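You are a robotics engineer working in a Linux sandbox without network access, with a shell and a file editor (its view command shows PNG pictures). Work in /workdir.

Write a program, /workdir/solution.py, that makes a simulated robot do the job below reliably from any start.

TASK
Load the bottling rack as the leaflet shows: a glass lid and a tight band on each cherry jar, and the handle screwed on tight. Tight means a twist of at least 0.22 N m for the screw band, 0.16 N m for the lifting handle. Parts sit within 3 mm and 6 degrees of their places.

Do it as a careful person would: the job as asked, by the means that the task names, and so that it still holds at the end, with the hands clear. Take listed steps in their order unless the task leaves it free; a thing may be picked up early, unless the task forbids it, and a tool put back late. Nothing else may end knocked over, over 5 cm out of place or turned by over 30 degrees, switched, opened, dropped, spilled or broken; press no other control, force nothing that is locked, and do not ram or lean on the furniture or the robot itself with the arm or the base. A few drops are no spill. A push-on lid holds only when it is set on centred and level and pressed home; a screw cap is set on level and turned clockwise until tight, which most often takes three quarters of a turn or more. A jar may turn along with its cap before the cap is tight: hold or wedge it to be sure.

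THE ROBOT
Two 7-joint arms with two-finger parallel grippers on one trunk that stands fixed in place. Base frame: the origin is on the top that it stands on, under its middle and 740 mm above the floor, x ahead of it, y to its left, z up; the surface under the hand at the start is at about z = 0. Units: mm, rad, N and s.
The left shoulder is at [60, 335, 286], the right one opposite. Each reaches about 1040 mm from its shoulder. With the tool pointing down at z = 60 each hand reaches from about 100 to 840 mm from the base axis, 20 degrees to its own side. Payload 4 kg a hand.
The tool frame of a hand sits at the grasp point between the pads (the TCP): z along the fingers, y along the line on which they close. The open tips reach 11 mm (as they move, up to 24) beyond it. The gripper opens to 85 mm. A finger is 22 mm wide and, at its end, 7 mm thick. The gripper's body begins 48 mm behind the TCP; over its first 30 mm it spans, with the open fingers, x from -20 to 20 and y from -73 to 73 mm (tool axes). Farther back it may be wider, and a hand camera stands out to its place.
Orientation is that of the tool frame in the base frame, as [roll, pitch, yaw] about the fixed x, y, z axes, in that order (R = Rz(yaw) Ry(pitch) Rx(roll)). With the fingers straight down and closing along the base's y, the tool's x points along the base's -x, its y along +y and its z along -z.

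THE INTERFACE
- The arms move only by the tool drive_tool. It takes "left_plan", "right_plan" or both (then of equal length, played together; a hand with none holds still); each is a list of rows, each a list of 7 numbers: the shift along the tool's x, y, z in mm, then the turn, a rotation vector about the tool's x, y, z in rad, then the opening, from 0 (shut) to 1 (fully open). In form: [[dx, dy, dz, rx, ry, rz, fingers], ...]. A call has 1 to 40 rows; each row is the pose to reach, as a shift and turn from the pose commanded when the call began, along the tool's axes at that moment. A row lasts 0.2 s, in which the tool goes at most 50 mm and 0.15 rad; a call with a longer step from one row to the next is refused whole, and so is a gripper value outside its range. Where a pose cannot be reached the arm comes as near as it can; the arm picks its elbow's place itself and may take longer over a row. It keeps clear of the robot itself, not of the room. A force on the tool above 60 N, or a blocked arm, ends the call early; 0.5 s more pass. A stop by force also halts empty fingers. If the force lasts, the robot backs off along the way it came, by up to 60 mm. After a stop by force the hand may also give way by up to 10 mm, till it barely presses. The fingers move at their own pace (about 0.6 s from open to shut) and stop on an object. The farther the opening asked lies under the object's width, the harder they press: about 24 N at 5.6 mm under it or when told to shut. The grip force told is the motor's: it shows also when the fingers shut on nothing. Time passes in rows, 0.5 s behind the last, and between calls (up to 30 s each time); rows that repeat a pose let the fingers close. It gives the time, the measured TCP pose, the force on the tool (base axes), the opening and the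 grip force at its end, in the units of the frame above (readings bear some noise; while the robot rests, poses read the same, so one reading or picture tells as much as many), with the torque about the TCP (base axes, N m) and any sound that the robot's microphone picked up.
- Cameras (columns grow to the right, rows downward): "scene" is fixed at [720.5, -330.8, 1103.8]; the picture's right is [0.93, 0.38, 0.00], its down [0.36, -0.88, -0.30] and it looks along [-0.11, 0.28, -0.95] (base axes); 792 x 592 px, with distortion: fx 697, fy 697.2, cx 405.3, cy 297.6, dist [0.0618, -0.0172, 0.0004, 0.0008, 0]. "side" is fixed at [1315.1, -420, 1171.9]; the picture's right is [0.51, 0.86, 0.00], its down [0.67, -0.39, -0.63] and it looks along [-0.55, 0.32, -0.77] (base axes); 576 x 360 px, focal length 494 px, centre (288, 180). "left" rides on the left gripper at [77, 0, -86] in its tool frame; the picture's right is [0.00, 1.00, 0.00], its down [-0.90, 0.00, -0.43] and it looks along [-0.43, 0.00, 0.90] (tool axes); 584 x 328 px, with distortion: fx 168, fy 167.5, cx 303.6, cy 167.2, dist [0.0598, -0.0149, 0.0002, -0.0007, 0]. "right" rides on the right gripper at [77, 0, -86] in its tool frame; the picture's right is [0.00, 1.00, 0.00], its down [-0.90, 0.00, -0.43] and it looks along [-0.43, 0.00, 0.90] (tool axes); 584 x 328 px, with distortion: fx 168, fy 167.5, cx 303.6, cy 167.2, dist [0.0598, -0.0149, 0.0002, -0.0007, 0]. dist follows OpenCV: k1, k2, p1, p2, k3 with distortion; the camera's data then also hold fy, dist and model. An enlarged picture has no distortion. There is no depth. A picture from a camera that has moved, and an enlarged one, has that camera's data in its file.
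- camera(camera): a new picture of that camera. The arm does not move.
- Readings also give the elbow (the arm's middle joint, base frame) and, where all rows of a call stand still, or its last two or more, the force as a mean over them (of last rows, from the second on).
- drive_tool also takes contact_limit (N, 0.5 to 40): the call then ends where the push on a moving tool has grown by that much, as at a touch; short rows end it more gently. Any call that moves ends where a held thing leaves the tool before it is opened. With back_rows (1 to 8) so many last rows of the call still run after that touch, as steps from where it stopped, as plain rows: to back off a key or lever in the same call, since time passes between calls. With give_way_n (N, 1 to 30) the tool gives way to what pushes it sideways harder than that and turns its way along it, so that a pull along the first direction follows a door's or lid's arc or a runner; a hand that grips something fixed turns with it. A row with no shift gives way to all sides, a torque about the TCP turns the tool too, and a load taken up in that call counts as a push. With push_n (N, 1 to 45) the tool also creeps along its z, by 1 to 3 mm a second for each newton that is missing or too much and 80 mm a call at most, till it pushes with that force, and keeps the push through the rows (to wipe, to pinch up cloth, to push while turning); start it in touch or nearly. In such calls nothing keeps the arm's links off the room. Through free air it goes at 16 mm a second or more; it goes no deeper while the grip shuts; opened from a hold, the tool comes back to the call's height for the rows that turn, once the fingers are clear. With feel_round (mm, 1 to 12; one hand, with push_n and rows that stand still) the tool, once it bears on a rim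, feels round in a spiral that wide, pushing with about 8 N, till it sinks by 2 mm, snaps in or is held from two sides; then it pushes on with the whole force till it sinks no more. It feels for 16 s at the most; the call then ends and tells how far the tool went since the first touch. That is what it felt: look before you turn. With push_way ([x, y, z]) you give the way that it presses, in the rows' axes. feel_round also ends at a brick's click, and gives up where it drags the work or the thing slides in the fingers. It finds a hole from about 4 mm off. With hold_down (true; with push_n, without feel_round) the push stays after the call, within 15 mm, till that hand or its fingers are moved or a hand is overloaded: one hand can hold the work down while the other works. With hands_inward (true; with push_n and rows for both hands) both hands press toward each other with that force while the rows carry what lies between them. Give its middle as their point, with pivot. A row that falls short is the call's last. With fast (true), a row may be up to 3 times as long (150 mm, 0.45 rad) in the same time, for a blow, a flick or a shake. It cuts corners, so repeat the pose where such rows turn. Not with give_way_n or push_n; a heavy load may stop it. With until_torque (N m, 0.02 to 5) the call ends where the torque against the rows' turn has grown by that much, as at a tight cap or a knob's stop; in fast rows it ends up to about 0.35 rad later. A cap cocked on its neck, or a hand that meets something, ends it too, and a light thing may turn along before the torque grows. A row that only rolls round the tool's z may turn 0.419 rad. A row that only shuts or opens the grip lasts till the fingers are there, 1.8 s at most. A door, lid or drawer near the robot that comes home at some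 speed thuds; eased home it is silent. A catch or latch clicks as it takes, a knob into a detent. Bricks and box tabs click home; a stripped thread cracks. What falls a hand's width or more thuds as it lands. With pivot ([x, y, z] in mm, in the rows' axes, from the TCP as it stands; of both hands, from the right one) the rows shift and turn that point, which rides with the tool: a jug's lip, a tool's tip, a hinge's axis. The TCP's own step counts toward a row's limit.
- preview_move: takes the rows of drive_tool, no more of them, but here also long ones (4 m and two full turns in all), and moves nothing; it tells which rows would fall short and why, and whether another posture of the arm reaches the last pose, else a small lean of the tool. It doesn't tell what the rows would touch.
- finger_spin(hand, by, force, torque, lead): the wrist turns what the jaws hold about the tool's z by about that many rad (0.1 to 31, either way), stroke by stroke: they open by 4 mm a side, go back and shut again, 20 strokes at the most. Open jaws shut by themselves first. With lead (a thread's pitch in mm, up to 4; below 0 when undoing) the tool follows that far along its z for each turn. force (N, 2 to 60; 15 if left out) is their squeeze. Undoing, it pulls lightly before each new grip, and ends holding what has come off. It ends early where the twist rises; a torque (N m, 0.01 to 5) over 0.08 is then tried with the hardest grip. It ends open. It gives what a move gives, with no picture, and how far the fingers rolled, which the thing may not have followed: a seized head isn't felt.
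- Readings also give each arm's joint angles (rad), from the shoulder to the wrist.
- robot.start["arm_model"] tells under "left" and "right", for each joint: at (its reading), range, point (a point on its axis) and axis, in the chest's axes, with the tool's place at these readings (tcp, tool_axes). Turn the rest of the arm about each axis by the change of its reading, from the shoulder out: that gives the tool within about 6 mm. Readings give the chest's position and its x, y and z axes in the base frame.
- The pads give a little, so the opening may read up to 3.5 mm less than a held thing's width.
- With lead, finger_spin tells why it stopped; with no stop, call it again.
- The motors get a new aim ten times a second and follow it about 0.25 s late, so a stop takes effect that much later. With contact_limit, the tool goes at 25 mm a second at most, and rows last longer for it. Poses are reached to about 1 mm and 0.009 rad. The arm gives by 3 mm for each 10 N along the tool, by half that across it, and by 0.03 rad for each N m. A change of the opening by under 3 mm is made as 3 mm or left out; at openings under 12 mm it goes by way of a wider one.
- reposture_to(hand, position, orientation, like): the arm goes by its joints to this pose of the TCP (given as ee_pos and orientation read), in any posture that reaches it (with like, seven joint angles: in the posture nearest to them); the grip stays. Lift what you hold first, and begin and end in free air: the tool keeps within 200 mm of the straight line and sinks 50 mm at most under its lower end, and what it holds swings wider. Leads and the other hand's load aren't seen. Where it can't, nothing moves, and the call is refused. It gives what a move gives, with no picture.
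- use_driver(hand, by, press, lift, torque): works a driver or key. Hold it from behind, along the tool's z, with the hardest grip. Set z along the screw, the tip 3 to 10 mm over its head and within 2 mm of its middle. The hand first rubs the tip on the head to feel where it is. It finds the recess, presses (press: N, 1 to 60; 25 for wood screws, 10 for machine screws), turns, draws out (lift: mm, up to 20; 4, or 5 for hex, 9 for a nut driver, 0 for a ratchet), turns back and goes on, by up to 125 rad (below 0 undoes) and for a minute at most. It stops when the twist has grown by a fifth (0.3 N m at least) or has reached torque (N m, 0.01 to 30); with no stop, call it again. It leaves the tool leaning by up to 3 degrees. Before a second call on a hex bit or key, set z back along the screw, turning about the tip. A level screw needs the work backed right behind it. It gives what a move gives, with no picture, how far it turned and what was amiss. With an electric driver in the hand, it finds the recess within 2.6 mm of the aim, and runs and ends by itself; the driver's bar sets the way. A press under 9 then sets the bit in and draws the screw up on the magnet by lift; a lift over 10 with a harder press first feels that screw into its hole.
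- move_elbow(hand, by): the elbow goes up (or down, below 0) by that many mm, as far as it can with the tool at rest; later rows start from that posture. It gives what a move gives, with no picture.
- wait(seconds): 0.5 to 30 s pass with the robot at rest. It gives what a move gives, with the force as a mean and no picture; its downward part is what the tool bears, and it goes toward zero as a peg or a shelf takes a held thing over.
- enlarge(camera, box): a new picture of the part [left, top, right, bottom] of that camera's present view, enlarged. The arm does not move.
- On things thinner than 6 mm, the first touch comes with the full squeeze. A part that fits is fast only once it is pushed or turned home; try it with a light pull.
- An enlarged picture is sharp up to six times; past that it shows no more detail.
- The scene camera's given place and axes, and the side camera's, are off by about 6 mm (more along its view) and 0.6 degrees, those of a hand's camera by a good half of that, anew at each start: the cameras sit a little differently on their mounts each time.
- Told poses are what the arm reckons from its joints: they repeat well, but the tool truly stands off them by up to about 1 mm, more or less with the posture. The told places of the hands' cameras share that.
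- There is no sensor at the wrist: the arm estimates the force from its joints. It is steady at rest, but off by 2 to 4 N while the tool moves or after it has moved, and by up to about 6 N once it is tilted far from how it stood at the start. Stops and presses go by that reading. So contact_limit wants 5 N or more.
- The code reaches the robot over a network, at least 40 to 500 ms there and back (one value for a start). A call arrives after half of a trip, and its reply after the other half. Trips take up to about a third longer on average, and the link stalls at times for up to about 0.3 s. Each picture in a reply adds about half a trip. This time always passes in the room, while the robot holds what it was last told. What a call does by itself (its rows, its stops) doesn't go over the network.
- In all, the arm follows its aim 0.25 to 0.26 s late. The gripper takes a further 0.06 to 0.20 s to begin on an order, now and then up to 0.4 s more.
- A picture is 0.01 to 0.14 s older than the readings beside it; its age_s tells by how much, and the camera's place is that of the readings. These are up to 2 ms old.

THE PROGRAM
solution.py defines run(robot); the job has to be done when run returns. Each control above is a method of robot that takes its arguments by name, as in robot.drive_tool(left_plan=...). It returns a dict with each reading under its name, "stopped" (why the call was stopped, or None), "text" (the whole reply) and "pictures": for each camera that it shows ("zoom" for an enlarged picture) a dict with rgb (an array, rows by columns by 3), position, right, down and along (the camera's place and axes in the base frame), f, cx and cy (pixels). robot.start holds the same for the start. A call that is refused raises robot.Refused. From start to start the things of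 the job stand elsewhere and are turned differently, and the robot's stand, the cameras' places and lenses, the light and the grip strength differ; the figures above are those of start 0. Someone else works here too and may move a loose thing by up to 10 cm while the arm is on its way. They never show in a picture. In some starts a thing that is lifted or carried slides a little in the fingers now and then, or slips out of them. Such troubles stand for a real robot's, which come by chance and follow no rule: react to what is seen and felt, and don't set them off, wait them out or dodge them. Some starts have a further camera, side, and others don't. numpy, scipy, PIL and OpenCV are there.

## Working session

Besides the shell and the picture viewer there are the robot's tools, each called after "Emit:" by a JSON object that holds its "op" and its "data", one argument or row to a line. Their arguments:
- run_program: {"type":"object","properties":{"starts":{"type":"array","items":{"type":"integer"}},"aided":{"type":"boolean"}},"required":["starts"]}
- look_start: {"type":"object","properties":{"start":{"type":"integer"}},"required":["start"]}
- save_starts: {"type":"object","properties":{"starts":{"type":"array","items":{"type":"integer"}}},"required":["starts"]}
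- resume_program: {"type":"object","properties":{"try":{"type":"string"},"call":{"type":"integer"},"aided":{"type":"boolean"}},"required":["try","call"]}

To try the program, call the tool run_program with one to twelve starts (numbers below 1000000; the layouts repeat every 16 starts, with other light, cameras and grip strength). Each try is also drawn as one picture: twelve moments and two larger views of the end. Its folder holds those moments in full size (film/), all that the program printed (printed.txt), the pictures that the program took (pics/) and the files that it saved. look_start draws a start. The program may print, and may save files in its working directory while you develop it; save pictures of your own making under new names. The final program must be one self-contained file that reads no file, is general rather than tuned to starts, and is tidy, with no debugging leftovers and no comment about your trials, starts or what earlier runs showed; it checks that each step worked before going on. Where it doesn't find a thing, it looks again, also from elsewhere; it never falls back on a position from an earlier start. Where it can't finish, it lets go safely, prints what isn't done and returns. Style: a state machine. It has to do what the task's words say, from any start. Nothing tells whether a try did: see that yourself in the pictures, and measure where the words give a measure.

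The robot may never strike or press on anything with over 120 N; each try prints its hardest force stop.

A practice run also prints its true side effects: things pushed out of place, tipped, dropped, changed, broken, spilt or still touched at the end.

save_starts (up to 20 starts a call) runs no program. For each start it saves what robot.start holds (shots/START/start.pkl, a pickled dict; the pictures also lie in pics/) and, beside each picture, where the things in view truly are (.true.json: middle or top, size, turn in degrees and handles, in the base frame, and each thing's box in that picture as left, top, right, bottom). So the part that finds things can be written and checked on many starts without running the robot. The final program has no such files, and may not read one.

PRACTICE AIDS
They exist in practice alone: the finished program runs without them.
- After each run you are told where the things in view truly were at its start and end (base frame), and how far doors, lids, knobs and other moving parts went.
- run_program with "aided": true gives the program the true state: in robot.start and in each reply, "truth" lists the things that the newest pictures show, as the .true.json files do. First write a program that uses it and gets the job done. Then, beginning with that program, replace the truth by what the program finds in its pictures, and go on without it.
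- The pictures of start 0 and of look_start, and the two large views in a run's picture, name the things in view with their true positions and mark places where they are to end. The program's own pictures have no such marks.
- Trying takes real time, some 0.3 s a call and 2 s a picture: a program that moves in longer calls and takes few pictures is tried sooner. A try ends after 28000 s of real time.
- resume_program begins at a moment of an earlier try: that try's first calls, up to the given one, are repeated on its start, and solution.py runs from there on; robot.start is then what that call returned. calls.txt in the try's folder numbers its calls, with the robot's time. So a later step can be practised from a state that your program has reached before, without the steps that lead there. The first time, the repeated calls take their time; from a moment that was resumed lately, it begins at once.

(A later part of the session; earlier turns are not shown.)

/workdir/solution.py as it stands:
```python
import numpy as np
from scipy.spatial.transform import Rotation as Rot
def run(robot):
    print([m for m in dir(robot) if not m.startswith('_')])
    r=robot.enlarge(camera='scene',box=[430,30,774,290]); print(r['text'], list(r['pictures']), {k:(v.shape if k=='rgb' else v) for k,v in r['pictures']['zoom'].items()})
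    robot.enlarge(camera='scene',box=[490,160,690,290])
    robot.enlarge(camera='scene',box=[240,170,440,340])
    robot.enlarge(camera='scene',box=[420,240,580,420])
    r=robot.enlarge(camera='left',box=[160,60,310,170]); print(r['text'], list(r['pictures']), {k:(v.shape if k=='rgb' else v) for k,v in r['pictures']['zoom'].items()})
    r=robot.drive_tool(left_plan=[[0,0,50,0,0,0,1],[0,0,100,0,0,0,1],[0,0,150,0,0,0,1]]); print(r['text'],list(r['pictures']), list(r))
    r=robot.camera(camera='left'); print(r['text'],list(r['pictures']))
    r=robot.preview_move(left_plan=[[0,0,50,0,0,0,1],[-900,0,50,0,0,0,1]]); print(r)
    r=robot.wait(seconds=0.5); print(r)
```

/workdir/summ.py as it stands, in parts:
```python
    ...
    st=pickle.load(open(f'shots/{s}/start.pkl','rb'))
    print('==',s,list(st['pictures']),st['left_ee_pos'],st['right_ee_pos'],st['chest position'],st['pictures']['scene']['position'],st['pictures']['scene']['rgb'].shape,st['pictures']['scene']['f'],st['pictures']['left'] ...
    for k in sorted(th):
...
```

View /tmp/a.png

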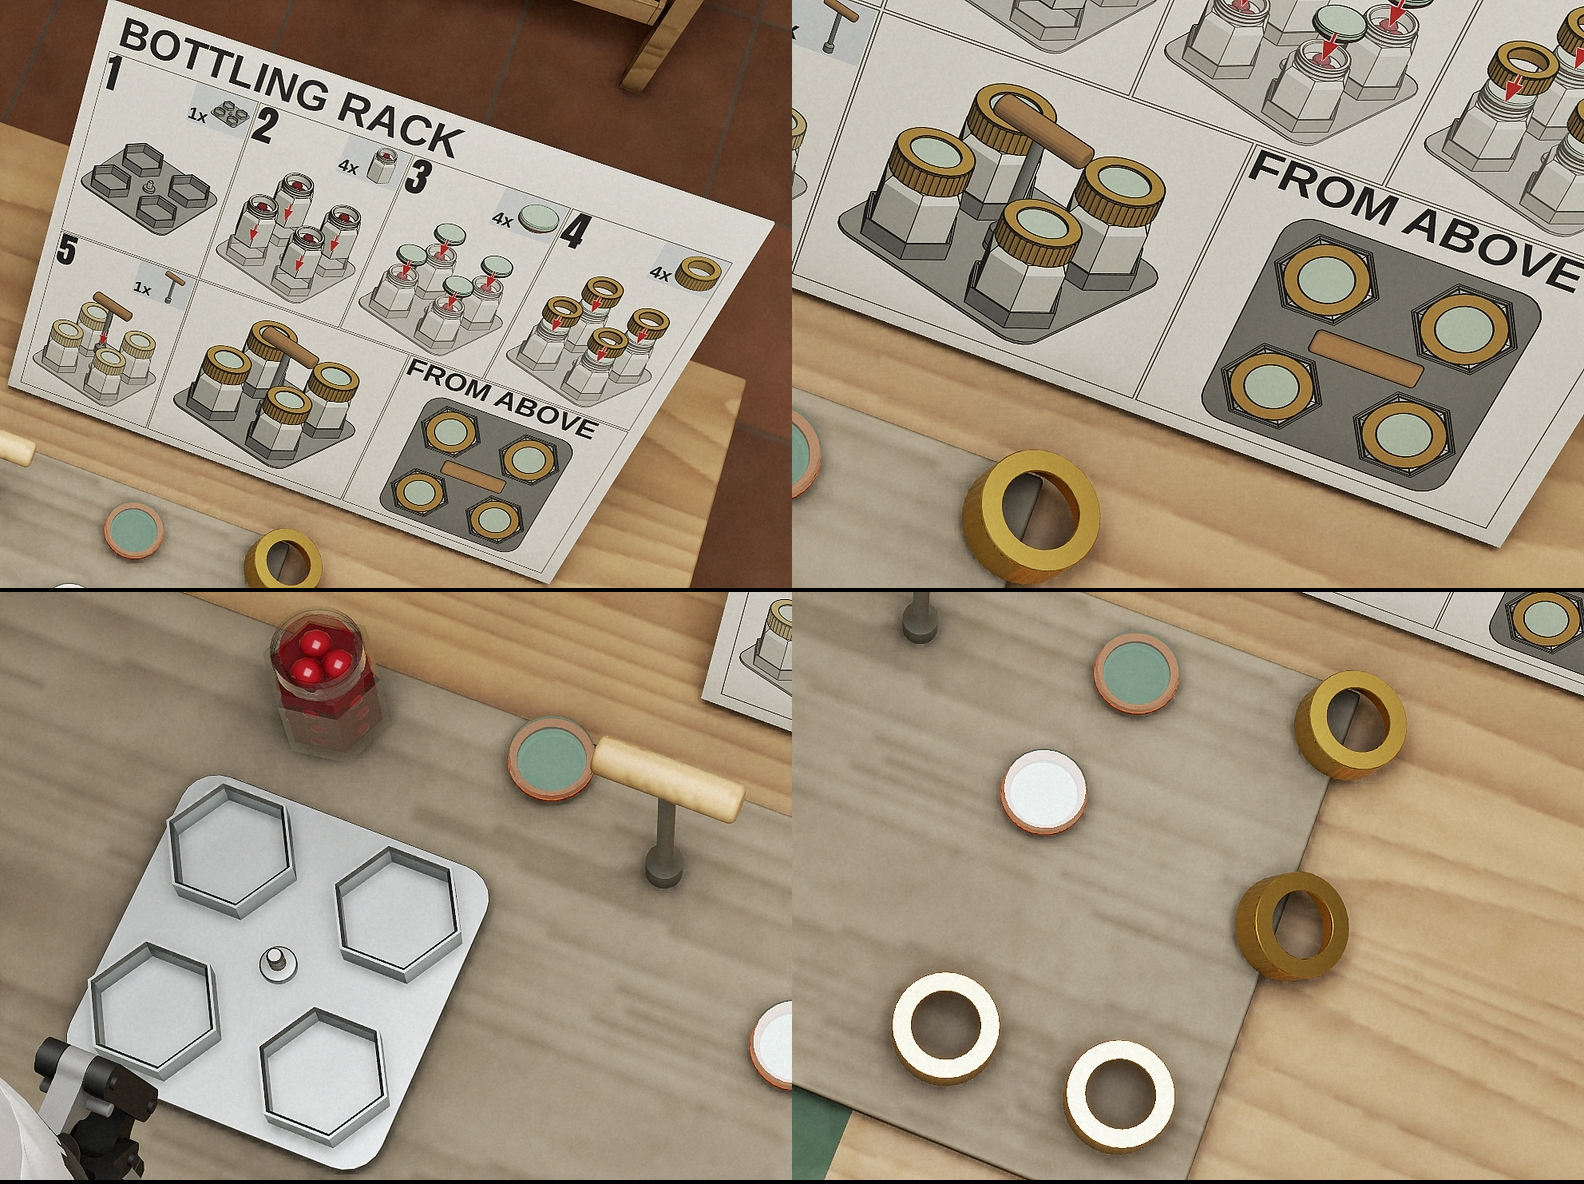

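View /tmp/b.png

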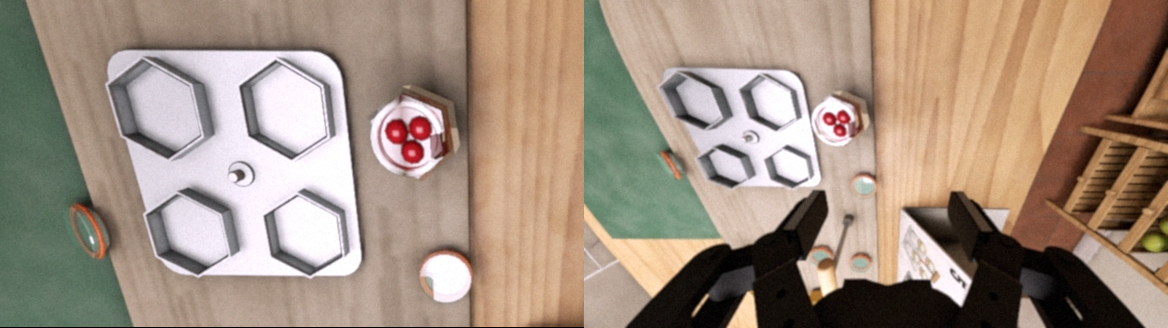

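```bash
mkdir -p /workdir/dev && cd /workdir/dev && cat > xlib.py <<'E'
import numpy as np, cv2, math
from scipy.spatial.transform import Rotation as Rot
np.set_printoptions(precision=2,suppress=True,linewidth=150)
def Rz(a): return Rot.from_euler('z',a).as_matrix()
def Ry(a): return Rot.from_euler('y',a).as_matrix()
def Rx(a): return Rot.from_euler('x',a).as_matrix()
DOWN=np.diag([-1.,1,-1]); D=np.radians
class X:
    def __init__(s,robot):
        s.r=robot; s.st={}; s.up(robot.start); s.op={h:min(1,s.st[h+'_grip_width']/85) for h in('left','right')}
    def up(s,r):
        s.st.update({k:v for k,v in r.items()}); return r
    def pose(s,h): return np.array(s.st[h+'_ee_pos']),Rot.from_euler('xyz',s.st[h+'_orientation']).as_matrix()
    def rep(s,h,tag,r=None):
        p,R=s.pose(h)
        print(tag,'t',s.st['t'],h,p,s.st[h+'_orientation'],'F',s.st[h+'_wrist_force'],'T',s.st.get(h+'_ft_torque'),'w',s.st[h+'_grip_width'],'g',s.st[h+'_gripper_force'],'stop',s.st['stopped'])
        if r is not None:
            for l in r['text'].split('\n'):
                if not l.startswith(('t:','left_','right_','chest','left joints','right joints')): print('    |',l)
    def go(s,h,p=None,R=None,op=None,step=40,rs=0.13,tag=None,**kw):
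        p0,R0=s.pose(h); p=p0 if p is None else np.array(p,float); R=R0 if R is None else R
        if op is not None: s.op[h]=op
        d=R0.T@(p-p0); w=Rot.from_matrix(R0.T@R).as_rotvec()
        n=max(1,int(np.ceil(max(np.linalg.norm(d)/step,np.linalg.norm(w)/rs))))
        if n>40: n=40
        rows=[[*(d*k/n),*(w*k/n),s.op[h]] for k in range(1,n+1)]
        r=s.up(s.r.drive_tool(**{h+'_plan':[[float(v) for v in x] for x in rows]},**kw))
        if tag or r['stopped']: s.rep(h,tag,r)
        return r
    def grip(s,h,op,tag='grip'):
        s.op[h]=op
        r=s.up(s.r.drive_tool(**{h+'_plan':[[0,0,0,0,0,0,op]]*2}))
        if tag: s.rep(h,tag,r)
        return r
    def zoom(s,cam,P,half):
        if cam in('left','right'):
            p,R=s.pose(cam); pos=p+R@[77,0,-86]; ax=np.array([[0,1,0],[-.9025,0,-.431],[-.431,0,.9025]])@R.T
            c=s.r0[cam]
        else:
            c=s.r0[cam]; pos=c['position']; ax=np.array([c['right'],c['down'],c['along']])
        q=ax@(np.array(P)-pos); x=q[:2]/q[2]; r2=x@x; k=c.get('dist',[0,0]); x=x*(1+k[0]*r2+k[1]*r2*r2)
        u=c['f']*x+[c['cx'],c['cy']]; H,W=c['rgb'].shape[:2]; hh=half*c['f']/q[2]; hw=hh*W/H
        box=[max(0,u[0]-hw),max(0,u[1]-hh),min(W,u[0]+hw),min(H,u[1]+hh)]
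        return s.r.enlarge(camera=cam,box=[int(round(b)) for b in box])
E
cat > e1.py <<'E'
import pickle
def run(robot):
    x=X(robot); x.r0=robot.start['pictures']
    RL=Rz(D(-90))@Ry(D(-75))@DOWN   # left tool pointing toward -y
    r=x.up(robot.reposture_to(hand='left',position=[400,130,190],orientation=list(Rot.from_matrix(RL).as_euler('xyz')))); x.rep('left','repost',r)
    pl,Rl=x.pose('left'); cam=pl+Rl@[77,0,-86]; print('cam',cam)
    h='right'
    def show(P,z,dz,R0=DOWN):
        x.go(h,[*P,200],R0); x.go(h,[*P,z+30],op=0.9); x.go(h,[*P,z],step=15,tag='down'); x.grip(h,0)
        x.go(h,[*P,200]); x.go(h,[400,-30,cam[2]+dz],Rz(D(90))@DOWN,tag='show')
        x.zoom('left',[400,-30,cam[2]],55); x.zoom('left',[400,-30,cam[2]+80],130)
        x.zoom('right',x.pose(h)[0]+[0,0,-dz],40)
        x.go(h,[*P,200],R0); x.go(h,[*P,z+10]);x.go(h,[*P,z],step=5,tag='back'); x.grip(h,0.9); x.go(h,[*P,200])
    show([240,-84],72,10)
    show([467,-166],39,15)
    show([668,-119],43,15)
    show([580,71],125,70)
    x.go(h,[400,-30,cam[2]-30],Rz(D(90))@DOWN,op=1); x.zoom('left',[400,-30,cam[2]+40],130)
    x.go(h,[400,-30,cam[2]-30],DOWN,op=1); x.zoom('left',[400,-30,cam[2]+40],130)
    x.go(h,[400,-30,cam[2]-150],DOWN,op=1); x.zoom('left',[400,-30,cam[2]+0],130)
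    x.go(h,[400,-30,cam[2]-150],Rz(D(90))@DOWN,op=1); x.zoom('left',[400,-30,cam[2]+0],130)
E
cat xlib.py e1.py > ../solution.py
```

```text
(no output)
```

Emit:
{"op": "run_program", "data": {
  "starts": [10]
}}

```text
start 10: the program ran to its end; ended at 103 s after 65 calls; force stops 2, the hardest at 77 N; side effects: bt rack is still touched; picture: runs/004_start10/film.png
truly, at the start (base frame, mm): bottling rack middle [430.0, -44.0, 22.0], turned 0.0 degrees; cherry jar middle [149.0, 95.0, 46.0], turned 159.0 degrees; glass seal lid middle [313.0, 87.0, 17.0], turned 110.0 degrees; cherry jar middle [266.0, 9.0, 46.0], turned -25.0 degrees; glass seal lid middle [467.0, -166.0, 17.0], turned 154.0 degrees; cherry jar middle [130.0, -84.0, 46.0], turned 0.0 degrees; glass seal lid middle [691.0, 99.0, 17.0], turned 107.0 degrees; cherry jar middle [240.0, -84.0, 46.0], turned 0.0 degrees; glass seal lid middle [668.0, -24.0, 17.0], turned 0.0 degrees; screw band middle [668.0, -119.0, 21.0], turned 0.0 degrees; screw band middle [756.0, 71.0, 21.0], turned 0.0 degrees; screw band middle [756.0, -24.0, 21.0], turned 0.0 degrees; screw band middle [756.0, -119.0, 21.0], turned 0.0 degrees; lifting handle middle [580.0, 71.0, 70.0], turned 0.0 degrees; bottling board middle [430.0, -24.0, 11.0], turned 0.0 degrees
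truly, at the end (base frame, mm): bottling rack middle [437.0, -18.0, 22.0], turned 27.0 degrees; cherry jar middle [149.0, 95.0, 46.0], turned 159.0 degrees; glass seal lid middle [313.0, 87.0, 17.0], turned 110.0 degrees; cherry jar middle [266.0, 9.0, 46.0], turned -25.0 degrees; glass seal lid middle [468.0, -166.0, 17.0], turned 154.0 degrees; cherry jar middle [130.0, -84.0, 46.0], turned 0.0 degrees; glass seal lid middle [691.0, 99.0, 17.0], turned 107.0 degrees; cherry jar middle [240.0, -85.0, 46.0], turned 0.0 degrees; glass seal lid middle [668.0, -24.0, 17.0], turned 0.0 degrees; screw band middle [668.0, -119.0, 21.0], turned 6.0 degrees; screw band middle [756.0, 71.0, 21.0], turned 0.0 degrees; screw band middle [756.0, -24.0, 21.0], turned 0.0 degrees; screw band middle [756.0, -119.0, 21.0], turned 0.0 degrees; lifting handle middle [516.0, 44.0, 70.0], turned 24.0 degrees; bottling board middle [430.0, -24.0, 11.0], turned 0.0 degrees
, 0.4, 1.4] T [0.01, 0.04, 0.1] w 77.2 g 0.2 stop None
down t 56.6 right [ 668.3 -118.9   42.2] [3.14, -0.004, 3.136] F [2.4, 0.6, 1.0] T [-0.05, 0.5, -0.1] w 77.2 g 0.1 stop None
grip t 58.6 right [ 668.2 -118.9   42.4] [3.14, -0.004, 3.136] F [1.9, 0.8, 0.9] T [-0.08, 0.44, -0.1] w 51.5 g 24.0 stop None
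show t 63.2 right [400.1 -30.4 151.9] [-3.138, -0.001, -1.566] F [0.7, 1.4, -0.4] T [0.04, 0.34, -0.07] w 51.2 g 23.2 stop None
back t 70.4 right [ 667.9 -119.2   43. ] [3.14, -0.002, 3.135] F [0.5, 1.0, 1.0] T [-0.19, 0.22, -0.07] w 51.2 g 22.8 stop None
grip t 72.0 right [ 667.9 -119.1   43.2] [3.14, 0.0, 3.135] F [0.4, 1.1, 1.2] T [-0.2, 0.22, -0.07] w 76.6 g 0.0 stop None
down t 79.5 right [580.3  70.4 125. ] [3.138, -0.002, -3.141] F [1.0, -0.1, 0.6] T [-0.05, 0.39, -0.01] w 76.6 g 0.1 stop None
grip t 81.1 right [580.5  70.2 125.2] [3.14, -0.002, -3.141] F [0.5, -0.2, 0.3] T [-0.09, 0.3, -0.03] w 17.5 g 23.7 stop None
show t 83.9 right [490.  21. 204.] [3.141, 0.0, -2.354] F [0.0, 0.2, 0.7] T [0.08, 0.24, -0.11] w 0.0 g 15.8 stop stopped in row 7 (right hand): the held thing left the tool; the commanded pose is now the measured one
    | stopped in row 7 (right hand): the held thing left the tool; the commanded pose is now the measured one
back t 88.8 right [580.4  71.1 125.1] [-3.139, 0.002, 3.141] F [2.0, 1.6, 1.8] T [-0.14, 0.32, 0.03] w 0.0 g 15.2 stop None
grip t 90.4 right [580.6  71.  124.9] [-3.139, 0.002, 3.141] F [2.2, 1.6, 1.7] T [-0.14, 0.34, 0.03] w 76.9 g 0.0 stop None
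None t 99.7 right [400.  -27.4  43.7] [3.14, 0.021, -3.142] F [-0.5, 0.8, 5.1] T [-0.2, 0.02, -0.17] w 85.5 g 0.3 stop stopped in row 3 (right hand): the force on the tool passed its limit at 77 N (the readings are from after the stop); the commanded pose is now the measured one
    | stops so far: 1, the hardest at 77 N
    | stopped in row 3 (right hand): the force on the tool passed its limit at 77 N (the readings are from after the stop); the commanded pose is now the measured one
None t 102.8 right [406.7 -20.9  27.6] [-3.121, 0.024, -1.962] F [1.7, 1.2, 2.8] T [-0.02, 0.17, -0.12] w 87.1 g 1.1 stop stopped in row 12 (right hand): the force on the tool passed its limit at 65 N (the readings are from after the stop); the commanded pose is now the measured one
    | stops so far: 2, the hardest at 77 N
    | stopped in row 12 (right hand): the force on the tool passed its limit at 65 N (the readings are from after the stop); the commanded pose is now the measured one
```

```bash
cd /workdir; head -20 runs/004_start10/printed.txt | cut -c1-220; ls runs/004_start10/pics | grep png | tr '\n' ' '; cat > dev/mont.py <<'E'
import cv2,numpy as np,sys
def mont(files,cols,out,size=None,labels=True):
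    ims=[cv2.imread(f) if isinstance(f,str) else f for f in files]
    if size: ims=[cv2.resize(i,(size,int(i.shape[0]*size/i.shape[1])),interpolation=cv2.INTER_AREA if size<i.shape[1] else cv2.INTER_CUBIC) for i in ims]
    H=max(i.shape[0] for i in ims);W=max(i.shape[1] for i in ims)
    ims=[cv2.copyMakeBorder(i,0,H-i.shape[0],0,W-i.shape[1],0) for i in ims]
    if labels:
        for i,f in zip(ims,files):
            if isinstance(f,str): cv2.putText(i,f.split('/')[-1][:-4],(3,12),0,0.45,(255,0,255),1)
    while len(ims)%cols: ims.append(ims[0]*0)
    cv2.imwrite(out,np.vstack([np.hstack(ims[k:k+cols]) for k in range(0,len(ims),cols)]))
if __name__=='__main__':
    mont(sys.argv[4:],int(sys.argv[1]),sys.argv[3],int(sys.argv[2]) or None)
E
python3 dev/mont.py 3 0 /tmp/a.png $(ls runs/004_start10/pics/*zoom.png | head -9)
```

```text
repost t 8.6 left [400.2 129.9 190.2] [3.133, 1.312, 1.557] F [4.0, -1.5, 4.0] T [0.52, 0.03, -0.57] w 85.1 g 0.0 stop None
cam [400.88 232.74 137.77]
down t 13.3 right [240.1 -83.1  71.6] [-3.14, -0.002, 3.141] F [2.3, 2.3, 0.1] T [-0.21, 0.52, -0.13] w 77.2 g 0.1 stop None
grip t 14.7 right [240.  -84.1  71.8] [3.14, 0.0, 3.142] F [0.1, 1.8, -0.3] T [-0.02, 0.29, -0.14] w 50.2 g 23.5 stop None
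show t 19.4 right [401.  -30.6 148.7] [-3.14, 0.0, -1.572] F [1.7, 0.3, -3.2] T [-0.03, 0.25, -0.07] w 50.2 g 23.6 stop None
back t 25.4 right [240.4 -84.4  71.8] [-3.138, -0.002, 3.141] F [0.2, 1.1, -1.6] T [-0.03, 0.19, 0.04] w 50.2 g 23.2 stop None
grip t 26.9 right [240.4 -84.4  71.7] [-3.138, -0.002, 3.141] F [0.0, 1.1, 0.5] T [-0.02, 0.17, 0.04] w 76.6 g 0.1 stop None
down t 34.5 right [ 466.8 -165.5   39.3] [-3.138, -0.002, 3.141] F [1.5, -0.2, 1.2] T [0.26, 0.28, -0.16] w 76.6 g 0.0 stop None
grip t 36.4 right [ 466.7 -165.5   39.2] [-3.138, -0.002, 3.141] F [1.9, 0.0, 0.8] T [0.26, 0.35, -0.15] w 42.2 g 23.8 stop None
show t 42.7 right [400.  -30.5 153.4] [3.141, 0.002, -1.571] F [1.1, 1.7, 1.6] T [-0.15, 0.26, -0.04] w 42.2 g 23.9 stop None
back t 49.2 right [ 467.1 -165.9   39.4] [-3.138, 0.002, -3.138] F [0.6, 0.5, 2.3] T [0.04, 0.04, 0.09] w 42.2 g 23.8 stop None
grip t 50.6 right [ 467.1 -166.    39.4] [-3.139, 0.002, -3.138] F [0.0, 0.4, 1.4] T [0.01, 0.04, 0.1] w 77.2 g 0.2 stop None
down t 56.6 right [ 668.3 -118.9   42.2] [3.14, -0.004, 3.136] F [2.4, 0.6, 1.0] T [-0.05, 0.5, -0.1] w 77.2 g 0.1 stop None
grip t 58.6 right [ 668.2 -118.9   42.4] [3.14, -0.004, 3.136] F [1.9, 0.8, 0.9] T [-0.08, 0.44, -0.1] w 51.5 g 24.0 stop None
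show t 63.2 right [400.1 -30.4 151.9] [-3.138, -0.001, -1.566] F [0.7, 1.4, -0.4] T [0.04, 0.34, -0.07] w 51.2 g 23.2 stop None
back t 70.4 right [ 667.9 -119.2   43. ] [3.14, -0.002, 3.135] F [0.5, 1.0, 1.0] T [-0.19, 0.22, -0.07] w 51.2 g 22.8 stop None
grip t 72.0 right [ 667.9 -119.1   43.2] [3.14, 0.0, 3.135] F [0.4, 1.1, 1.2] T [-0.2, 0.22, -0.07] w 76.6 g 0.0 stop None
down t 79.5 right [580.3  70.4 125. ] [3.138, -0.002, -3.141] F [1.0, -0.1, 0.6] T [-0.05, 0.39, -0.01] w 76.6 g 0.1 stop None
grip t 81.1 right [580.5  70.2 125.2] [3.14, -0.002, -3.141] F [0.5, -0.2, 0.3] T [-0.09, 0.3, -0.03] w 17.5 g 23.7 stop None
show t 83.9 right [490.  21. 204.] [3.141, 0.0, -2.354] F [0.0, 0.2, 0.7] T [0.08, 0.24, -0.11] w 0.0 g 15.8 stop stopped in row 7 (right hand): the held thing left the tool; the commanded pose is now the measured one
000_left.png 000_right.png 000_scene.png 000_side.png 010_zoom.png 011_zoom.png 012_zoom.png 029_zoom.png 030_zoom.png 031_zoom.png 046_zoom.png 047_zoom.png 048_zoom.png 064_zoom.png 065_zoom.png 066_zoom.png 074_zoom.png 077_zoom.png 079_zoom.png 081_zoom.png 
```

View /tmp/a.png

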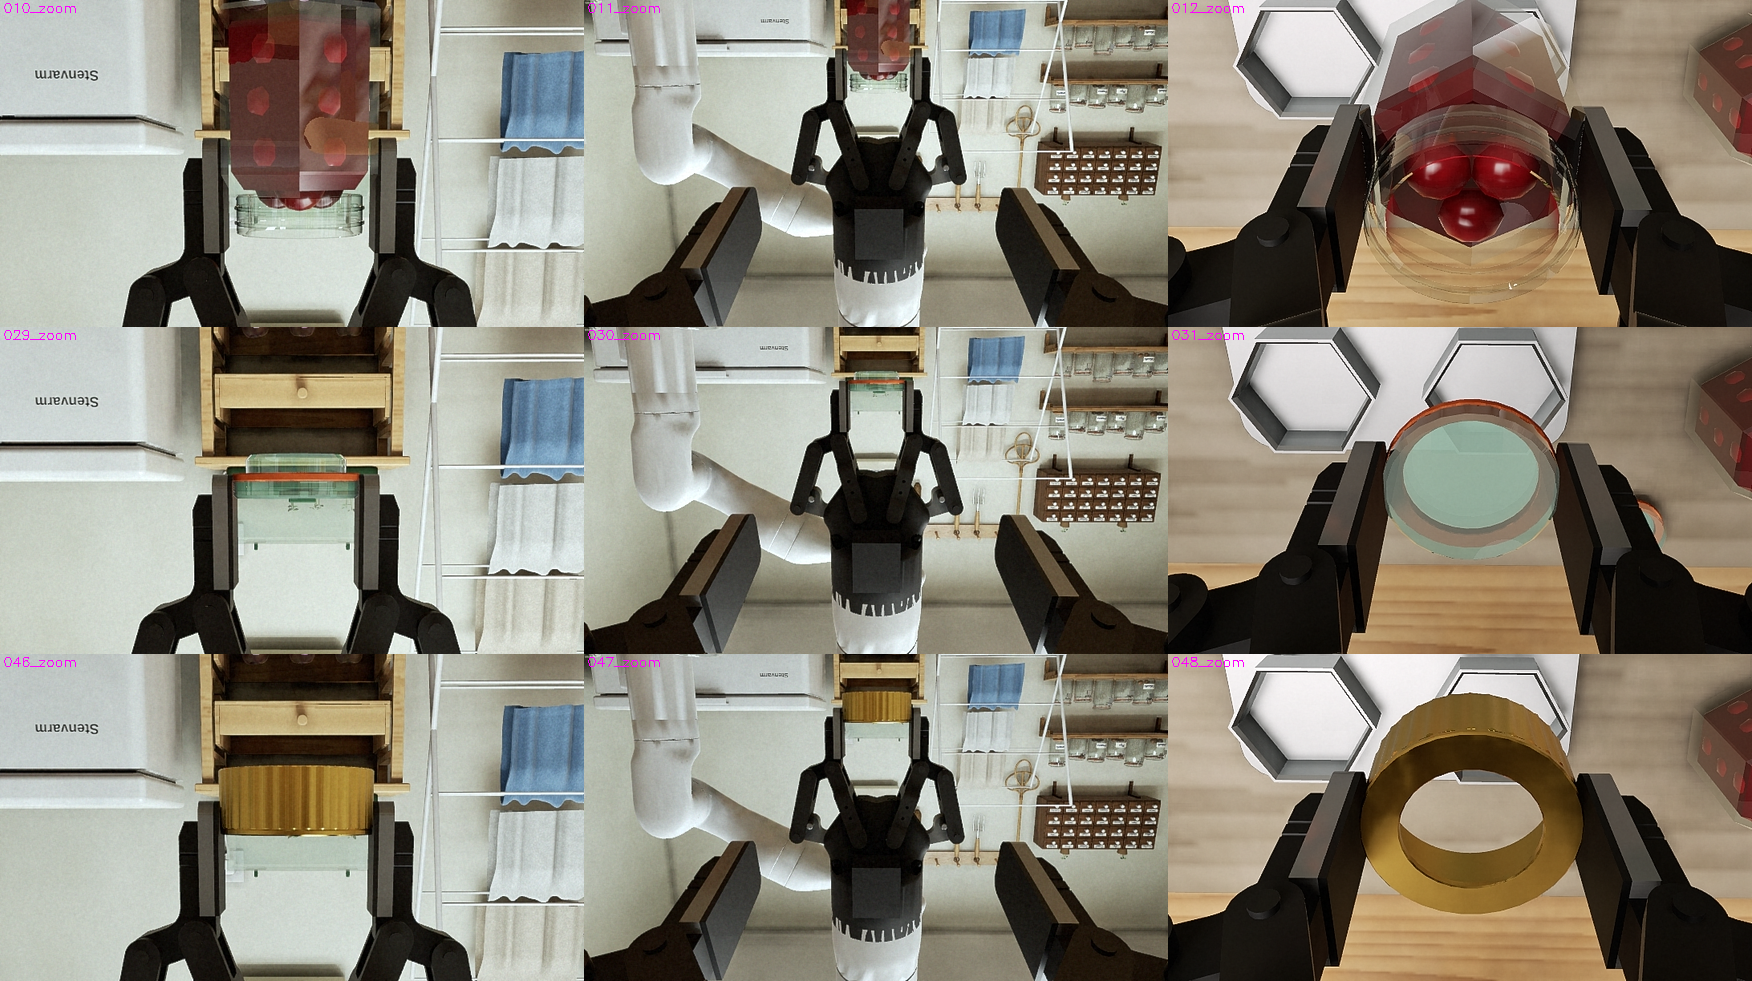

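```bash
cd /workdir; cat > dev/vis.py <<'E'
import cv2,numpy as np,json
def load(path):
    c=json.load(open(path+'.json')); c={k:(np.array(v) if isinstance(v,list) else v) for k,v in c.items()}
    c['rgb']=cv2.imread(path+'.png')[:,:,::-1].copy(); return c
def proj(c,P):
    q=(np.asarray(P,float)-c['position'])@np.array([c['right'],c['down'],c['along']]).T
    x=q[...,:2]/q[...,2:]; 
    if 'dist' in c:
        r2=(x**2).sum(-1,keepdims=True); k=c['dist']; x=x*(1+k[0]*r2+k[1]*r2*r2)
    return x*[c['f'],c.get('fy',c['f'])]+[c['cx'],c['cy']]
def ortho(c,O,ex,ey,xr,yr,s,tick=10,grid=False):
    xs=np.arange(xr[0],xr[1],1/s); ys=np.arange(yr[1],yr[0],-1/s)
    P=np.array(O)+xs[None,:,None]*np.array(ex)+ys[:,None,None]*np.array(ey)
    u=proj(c,P).astype(np.float32)-0.5
    im=cv2.remap(c['rgb'][:,:,::-1].copy(),u[...,0],u[...,1],cv2.INTER_CUBIC)
    if tick:
        ov=im.copy()
        for v in range(int(np.ceil(xr[0]/tick))*tick,int(xr[1]),tick):
            k=int(round((v-xr[0])*s)); cv2.line(ov,(k,0),(k,im.shape[0] if grid else 8),(255,0,255),1); cv2.putText(im,str(v),(k+1,20),0,0.35,(255,0,255),1)
        for v in range(int(np.ceil(yr[0]/tick))*tick,int(yr[1]),tick):
            k=int(round((yr[1]-v)*s)); cv2.line(ov,(0,k),(im.shape[1] if grid else 8,k),(255,0,255),1); cv2.putText(im,str(v),(10,k-1),0,0.35,(255,0,255),1)
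        im=cv2.addWeighted(im,0.65,ov,0.35,0)
    return im
E
cd dev; python3 -c "
from vis import *; from mont import mont
P='../runs/004_start10/pics/'
a=ortho(load(P+'010_zoom'),[401,-30.6,148.7],[1,0,0],[0,0,1],(-45,45),(-65,25),6,grid=True)
b=ortho(load(P+'029_zoom'),[400,-30.5,153.4],[1,0,0],[0,0,1],(-45,45),(-55,35),6,grid=True)
c=ortho(load(P+'046_zoom'),[400,-30.4,151.9],[1,0,0],[0,0,1],(-45,45),(-55,35),6,grid=True)
d=ortho(load(P+'030_zoom'),[400,-30.5,153.4],[1,0,0],[0,0,1],(-105,105),(-40,200),2.25,20,grid=True)
e=ortho(load(P+'074_zoom'),[400,-30,107.8],[1,0,0],[0,0,1],(-105,105),(-40,200),2.25,20,grid=True)
f=ortho(load(P+'077_zoom'),[400,-30,107.8],[1,0,0],[0,0,1],(-105,135),(-40,200),2.25,20,grid=True)
mont([a,b,c,d,e,f],3,'/tmp/a.png')
"
```

```text
(no output)
```

View /tmp/a.png

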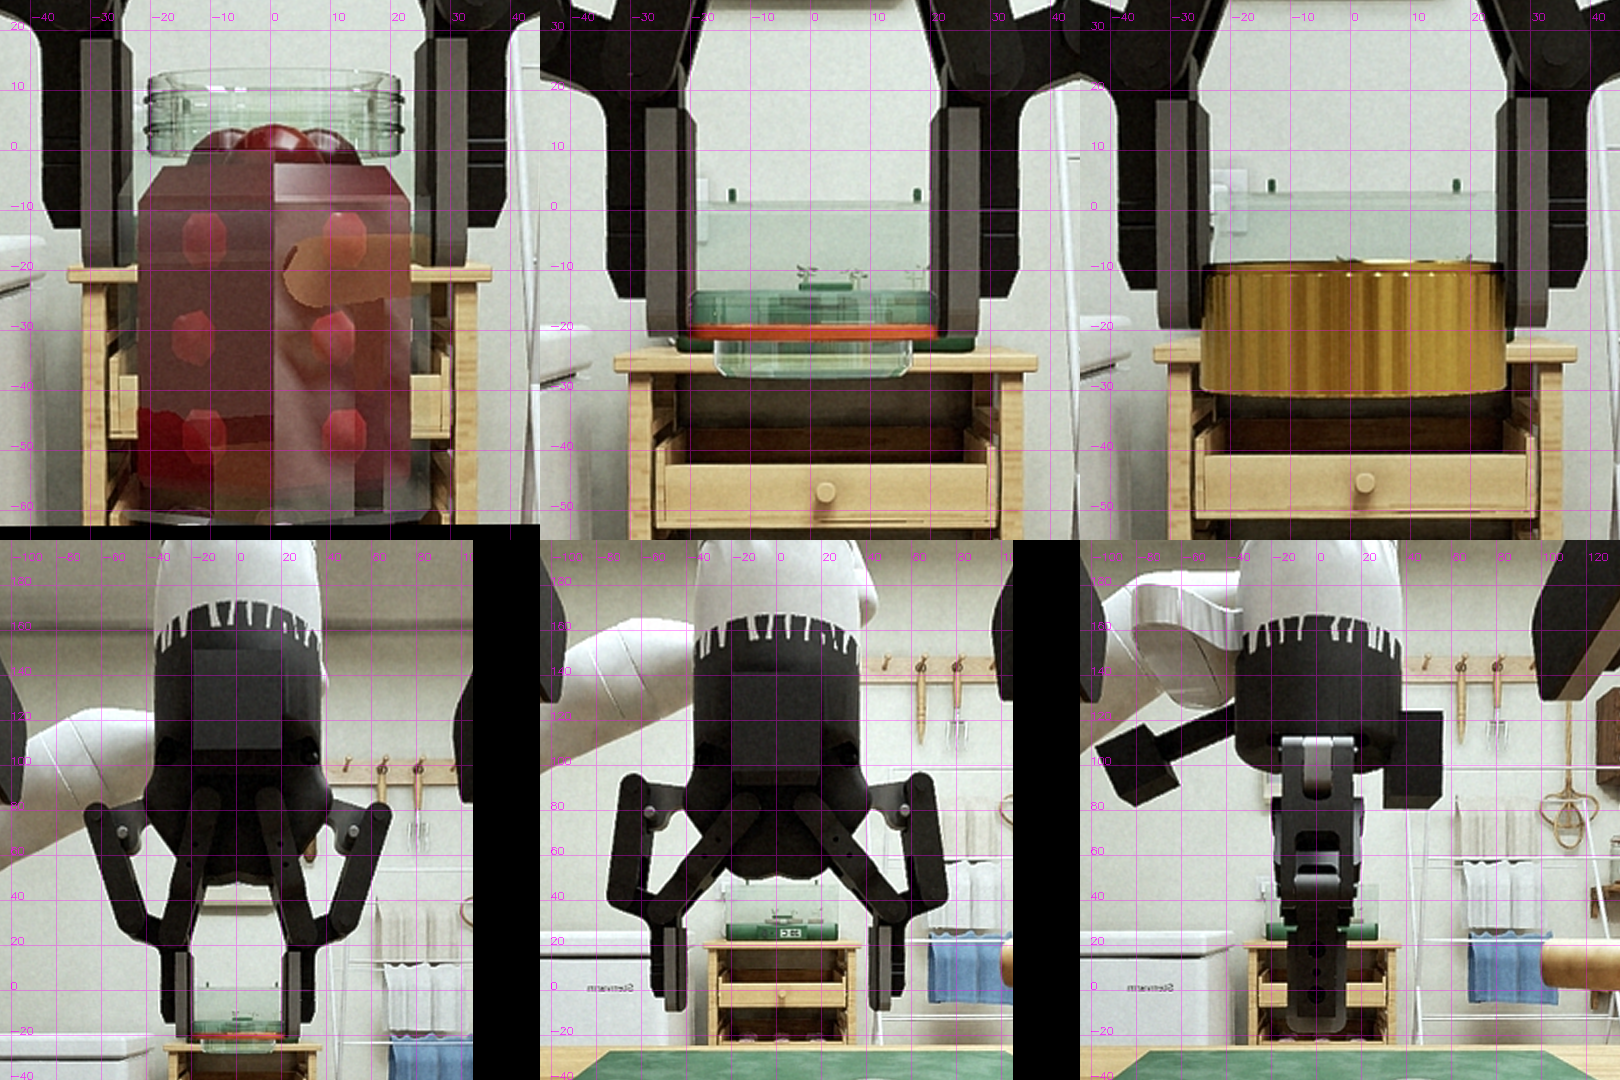

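```bash
cd /workdir/dev; python3 -c "
from vis import *; from mont import mont
P='../runs/002_start0/pics/'
a=ortho(load(P+'003_zoom'),[430,-44,13],[1,0,0],[0,1,0],(-110,110),(-110,110),4,grid=False)
b=ortho(load('../runs/004_start10/pics/048_zoom'),[430,-44,13],[1,0,0],[0,1,0],(-110,110),(-110,110),4,grid=False)
c=ortho(load(P+'005_zoom'),[430,-44,13],[1,0,0],[0,1,0],(-110,110),(-110,110),4,grid=False)
mont([a,c],2,'/tmp/a.png')
"
```

```text
(no output)
```

View /tmp/a.png

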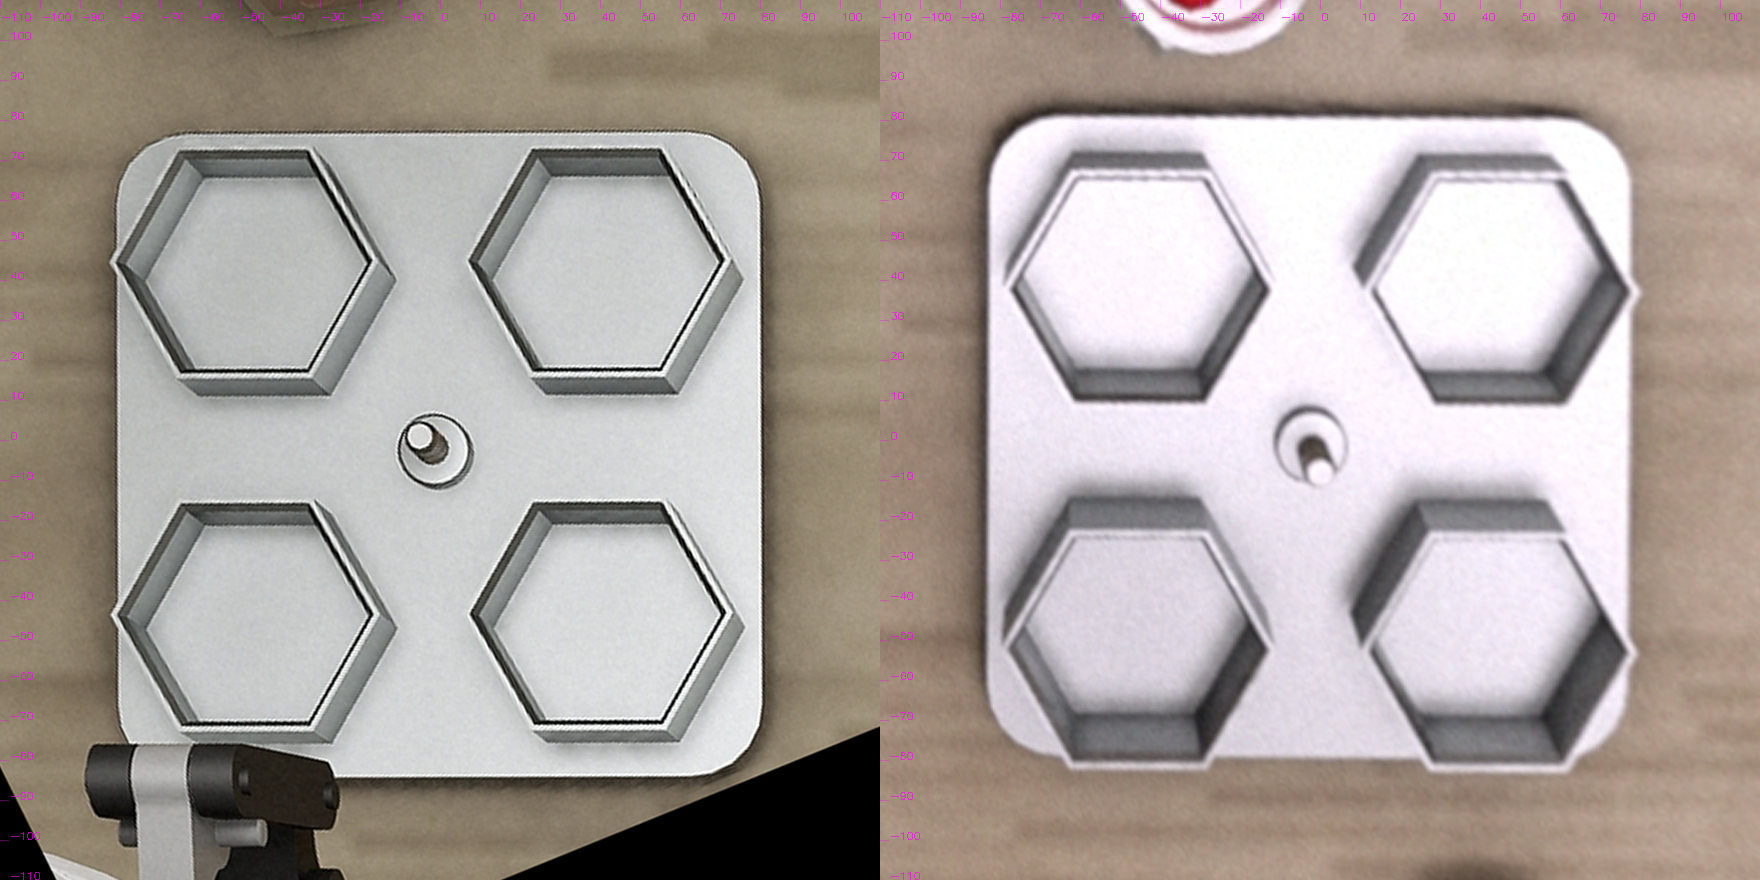

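```bash
cd /workdir/dev; cat >> xlib.py <<'E'
    def truth(s,name=None,near=None,show=True):
        r=s.r.wait(seconds=0.5); s.up(r)
        T=[t for t in r.get('truth',[]) if name is None or name in t['name']]
        if near is not None: T=sorted(T,key=lambda t:np.linalg.norm(np.array(t['centre'][:2])-near[:2]))[:1]
        if show:
            for t in T: print('   truth',t['name'],t['centre'],t['yaw'],t['tilt'],t['foot_top_z'],{k:v for k,v in t.items() if k not in('name','centre','yaw','tilt','foot_top_z','size')} or '')
        return T
    def spin(s,h,**kw):
        r=s.up(s.r.finger_spin(hand=h,**kw)); s.rep(h,'spin %s'%kw,r); s.op[h]=min(1,s.st[h+'_grip_width']/85); return r
E
cat > e2.py <<'E'
def run(robot):
    x=X(robot); x.r0=robot.start['pictures']; h='right'
    x.go('left',[400,330,330])
    def pick(P,z,R0=DOWN,op=0.85):
        x.go(h,[*P,170],R0,op=op); x.go(h,[*P,z+30]); x.go(h,[*P,z],step=15); x.grip(h,0); x.go(h,[*P,170],step=25)
    def put(P,z0,z,R0=DOWN,lim=8):
        x.go(h,[*P,170],R0,step=25); x.go(h,[*P,z0],step=25); x.go(h,[*P,z0],tag='above')
        x.go(h,[*P,z],step=2,contact_limit=lim,tag='put')
    pick([240,-84],68)
    put([386,-88],68+24,66); x.grip(h,0.72); x.go(h,[386,-88,170]); x.truth('jar',np.array([386,-88]))
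    pick([130,-84],68)
    put([476.5,-88],68+24,66); x.grip(h,0.72); x.go(h,[474,-88,170]); x.truth('jar',np.array([474,-88])); x.truth('rack')
    x.zoom(h,[430,-60,50],90)
    pick([467,-166],38,op=0.7)
    put([386,-88],38+69+12,38+69-6); x.grip(h,0.62); x.go(h,[386,-88,170]); x.truth('lid',np.array([386,-88]))
    pick([668,-24],38,op=0.7)
    put([476,-88],38+69+12,38+69-6); x.grip(h,0.62); x.go(h,[474,-88,170]); x.truth('lid',np.array([474,-88])); x.truth('rack')
    x.zoom(h,[474,-88,85],40)
    pick([668,-119],37)
    put([386,-88],37+92,37+55); x.truth('band',np.array([386,-88]))
    x.zoom(h,[386,-88,85],45)
    x.spin(h,by=3,force=15,torque=0.3,lead=3); x.truth('band',np.array([386,-88])); x.truth('rack')
    x.spin(h,by=9,force=25,torque=0.3,lead=3); x.truth('band',np.array([386,-88])); x.truth('rack')
    x.go(h,[386,-88,200]); x.go(h,R=DOWN)
    x.go(h,[580,71,200],op=0.5); x.zoom(h,[580,71,80],90); x.go(h,[580,71,128],step=15); x.grip(h,0); x.go(h,[580,71,170],step=15)
    x.zoom('scene',[580,71,50],70)
    put([430,-44],128+30,128); x.truth('handle')
    x.spin(h,by=6,force=15,torque=0.22,lead=1.25); x.truth('handle'); x.truth('rack')
    x.spin(h,by=30,force=15,torque=0.22,lead=1.25); x.truth('handle'); x.truth('rack')
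    x.go(h,x.pose(h)[0]+[0,0,80])
E
cat xlib.py e2.py > ../solution.py
```

```text
(no output)
```

Emit:
{"op": "run_program", "data": {
  "starts": [26],
  "aided": true
}}

```text
start 26: the program ran to its end; ended at 191 s after 90 calls; force stops 0; side effects: none; picture: runs/005_start26/film.png
truly, at the start (base frame, mm): bottling rack middle [430.0, -44.0, 22.0], turned 0.0 degrees; cherry jar middle [149.0, 95.0, 46.0], turned 159.0 degrees; glass seal lid middle [313.0, 87.0, 17.0], turned 110.0 degrees; cherry jar middle [266.0, 9.0, 46.0], turned -25.0 degrees; glass seal lid middle [467.0, -166.0, 17.0], turned 154.0 degrees; cherry jar middle [130.0, -84.0, 46.0], turned 0.0 degrees; glass seal lid middle [691.0, 99.0, 17.0], turned 107.0 degrees; cherry jar middle [240.0, -84.0, 46.0], turned 0.0 degrees; glass seal lid middle [668.0, -24.0, 17.0], turned 0.0 degrees; screw band middle [668.0, -119.0, 21.0], turned 0.0 degrees; screw band middle [756.0, 71.0, 21.0], turned 0.0 degrees; screw band middle [756.0, -24.0, 21.0], turned 0.0 degrees; screw band middle [756.0, -119.0, 21.0], turned 0.0 degrees; lifting handle middle [580.0, 71.0, 70.0], turned 0.0 degrees; bottling board middle [430.0, -24.0, 11.0], turned 0.0 degrees
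truly, at the end (base frame, mm): bottling rack middle [430.0, -44.0, 22.0], turned 0.0 degrees; cherry jar middle [149.0, 95.0, 46.0], turned 159.0 degrees; glass seal lid middle [313.0, 87.0, 17.0], turned 110.0 degrees; cherry jar middle [266.0, 9.0, 46.0], turned -25.0 degrees; glass seal lid middle [387.0, -86.0, 90.0], turned 151.0 degrees; cherry jar middle [473.0, -86.0, 53.0], turned 0.0 degrees; glass seal lid middle [691.0, 99.0, 17.0], turned 107.0 degrees; cherry jar middle [387.0, -87.0, 53.0], turned 0.0 degrees; glass seal lid middle [476.0, -88.0, 93.0], turned -1.0 degrees; screw band middle [387.0, -87.0, 88.0], turned 173.0 degrees; screw band middle [756.0, 71.0, 21.0], turned 0.0 degrees; screw band middle [756.0, -24.0, 21.0], turned 0.0 degrees; screw band middle [756.0, -119.0, 21.0], turned 0.0 degrees; lifting handle middle [580.0, 71.0, 70.0], turned 0.0 degrees; bottling board middle [430.0, -24.0, 11.0], turned 0.0 degrees
 in row 12 (right hand): the force on the tool changed by as much as was asked; the commanded pose now lies on the row's line, as far along as the tool got
    | stopped in row 12 (right hand): the force on the tool changed by as much as was asked; the commanded pose now lies on the row's line, as far along as the tool got
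   truth screw band [387.0, -88.0, 96.0] 0.0 0 [86.0, 107.0] 
spin {'by': 3, 'force': 15, 'torque': 0.3, 'lead': 3} t 112.6 right [386.3 -89.1 111.5] [3.138, 0.005, 0.136] F [0.0, -1.1, 0.1] T [-0.04, -0.25, 0.36] w 64.3 g 0.1 stop None
    | fingers rolled: 3.002
    | strokes: 2
   truth screw band [387.0, -88.0, 94.0] -172.0 0 [83.0, 104.0] 
   truth bottling rack [430.0, -44.0, 22.0] 0.0 0 [10.0, 34.0] 
spin {'by': 9, 'force': 25, 'torque': 0.3, 'lead': 3} t 156.1 right [387.8 -87.3 107.2] [3.14, 0.0, -0.295] F [0.1, -1.1, -0.3] T [0.04, -0.08, 0.2] w 64.8 g 0.1 stop the twist at the wrist rose to the torque asked for
    | fingers rolled: 6.58
    | strokes: 5
    | stopped: the twist at the wrist rose to the torque asked for
   truth screw band [387.0, -87.0, 88.0] 173.0 0 [78.0, 99.0] 
   truth bottling rack [430.0, -44.0, 22.0] 0.0 0 [10.0, 34.0] 
grip t 170.2 right [524.1  22.9 194.7] [3.136, 0.0, -3.128] F [-2.0, -0.8, 0.3] T [-0.03, -0.25, 0.34] w 0.0 g 32.1 stop None
above t 175.2 right [430.1 -44.4 158.7] [3.134, 0.005, 3.14] F [0.3, -1.7, 1.2] T [0.11, -0.12, 0.23] w 0.0 g 32.0 stop None
put t 179.1 right [429.8 -43.6 126.4] [3.136, 0.005, 3.14] F [-0.2, -0.1, 1.6] T [-0.03, -0.15, 0.23] w 0.0 g 32.0 stop None
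   truth lifting handle [580.0, 71.0, 70.0] 0.0 0 [10.0, 130.0] 
spin {'by': 6, 'force': 15, 'torque': 0.22, 'lead': 1.25} t 182.6 right [429.9 -43.4 126.9] [3.135, 0.005, 3.14] F [-0.5, -0.2, 1.5] T [-0.01, -0.21, 0.21] w 0.0 g 31.9 stop the jaws are shut, and hold nothing
    | fingers rolled: 0.0
    | strokes: 0
    | stopped: the jaws are shut, and hold nothing
   truth lifting handle [580.0, 71.0, 70.0] 0.0 0 [10.0, 130.0] 
   truth bottling rack [430.0, -44.0, 22.0] 0.0 0 [10.0, 34.0] 
spin {'by': 30, 'force': 15, 'torque': 0.22, 'lead': 1.25} t 187.3 right [429.9 -43.4 126.9] [3.135, 0.005, 3.14] F [-0.6, -0.1, 1.6] T [-0.02, -0.22, 0.2] w 0.0 g 32.4 stop the jaws are shut, and hold nothing
    | fingers rolled: 0.0
    | strokes: 0
    | stopped: the jaws are shut, and hold nothing
   truth lifting handle [580.0, 71.0, 70.0] 0.0 0 [10.0, 130.0] 
   truth bottling rack [430.0, -44.0, 22.0] 0.0 0 [10.0, 34.0]
```

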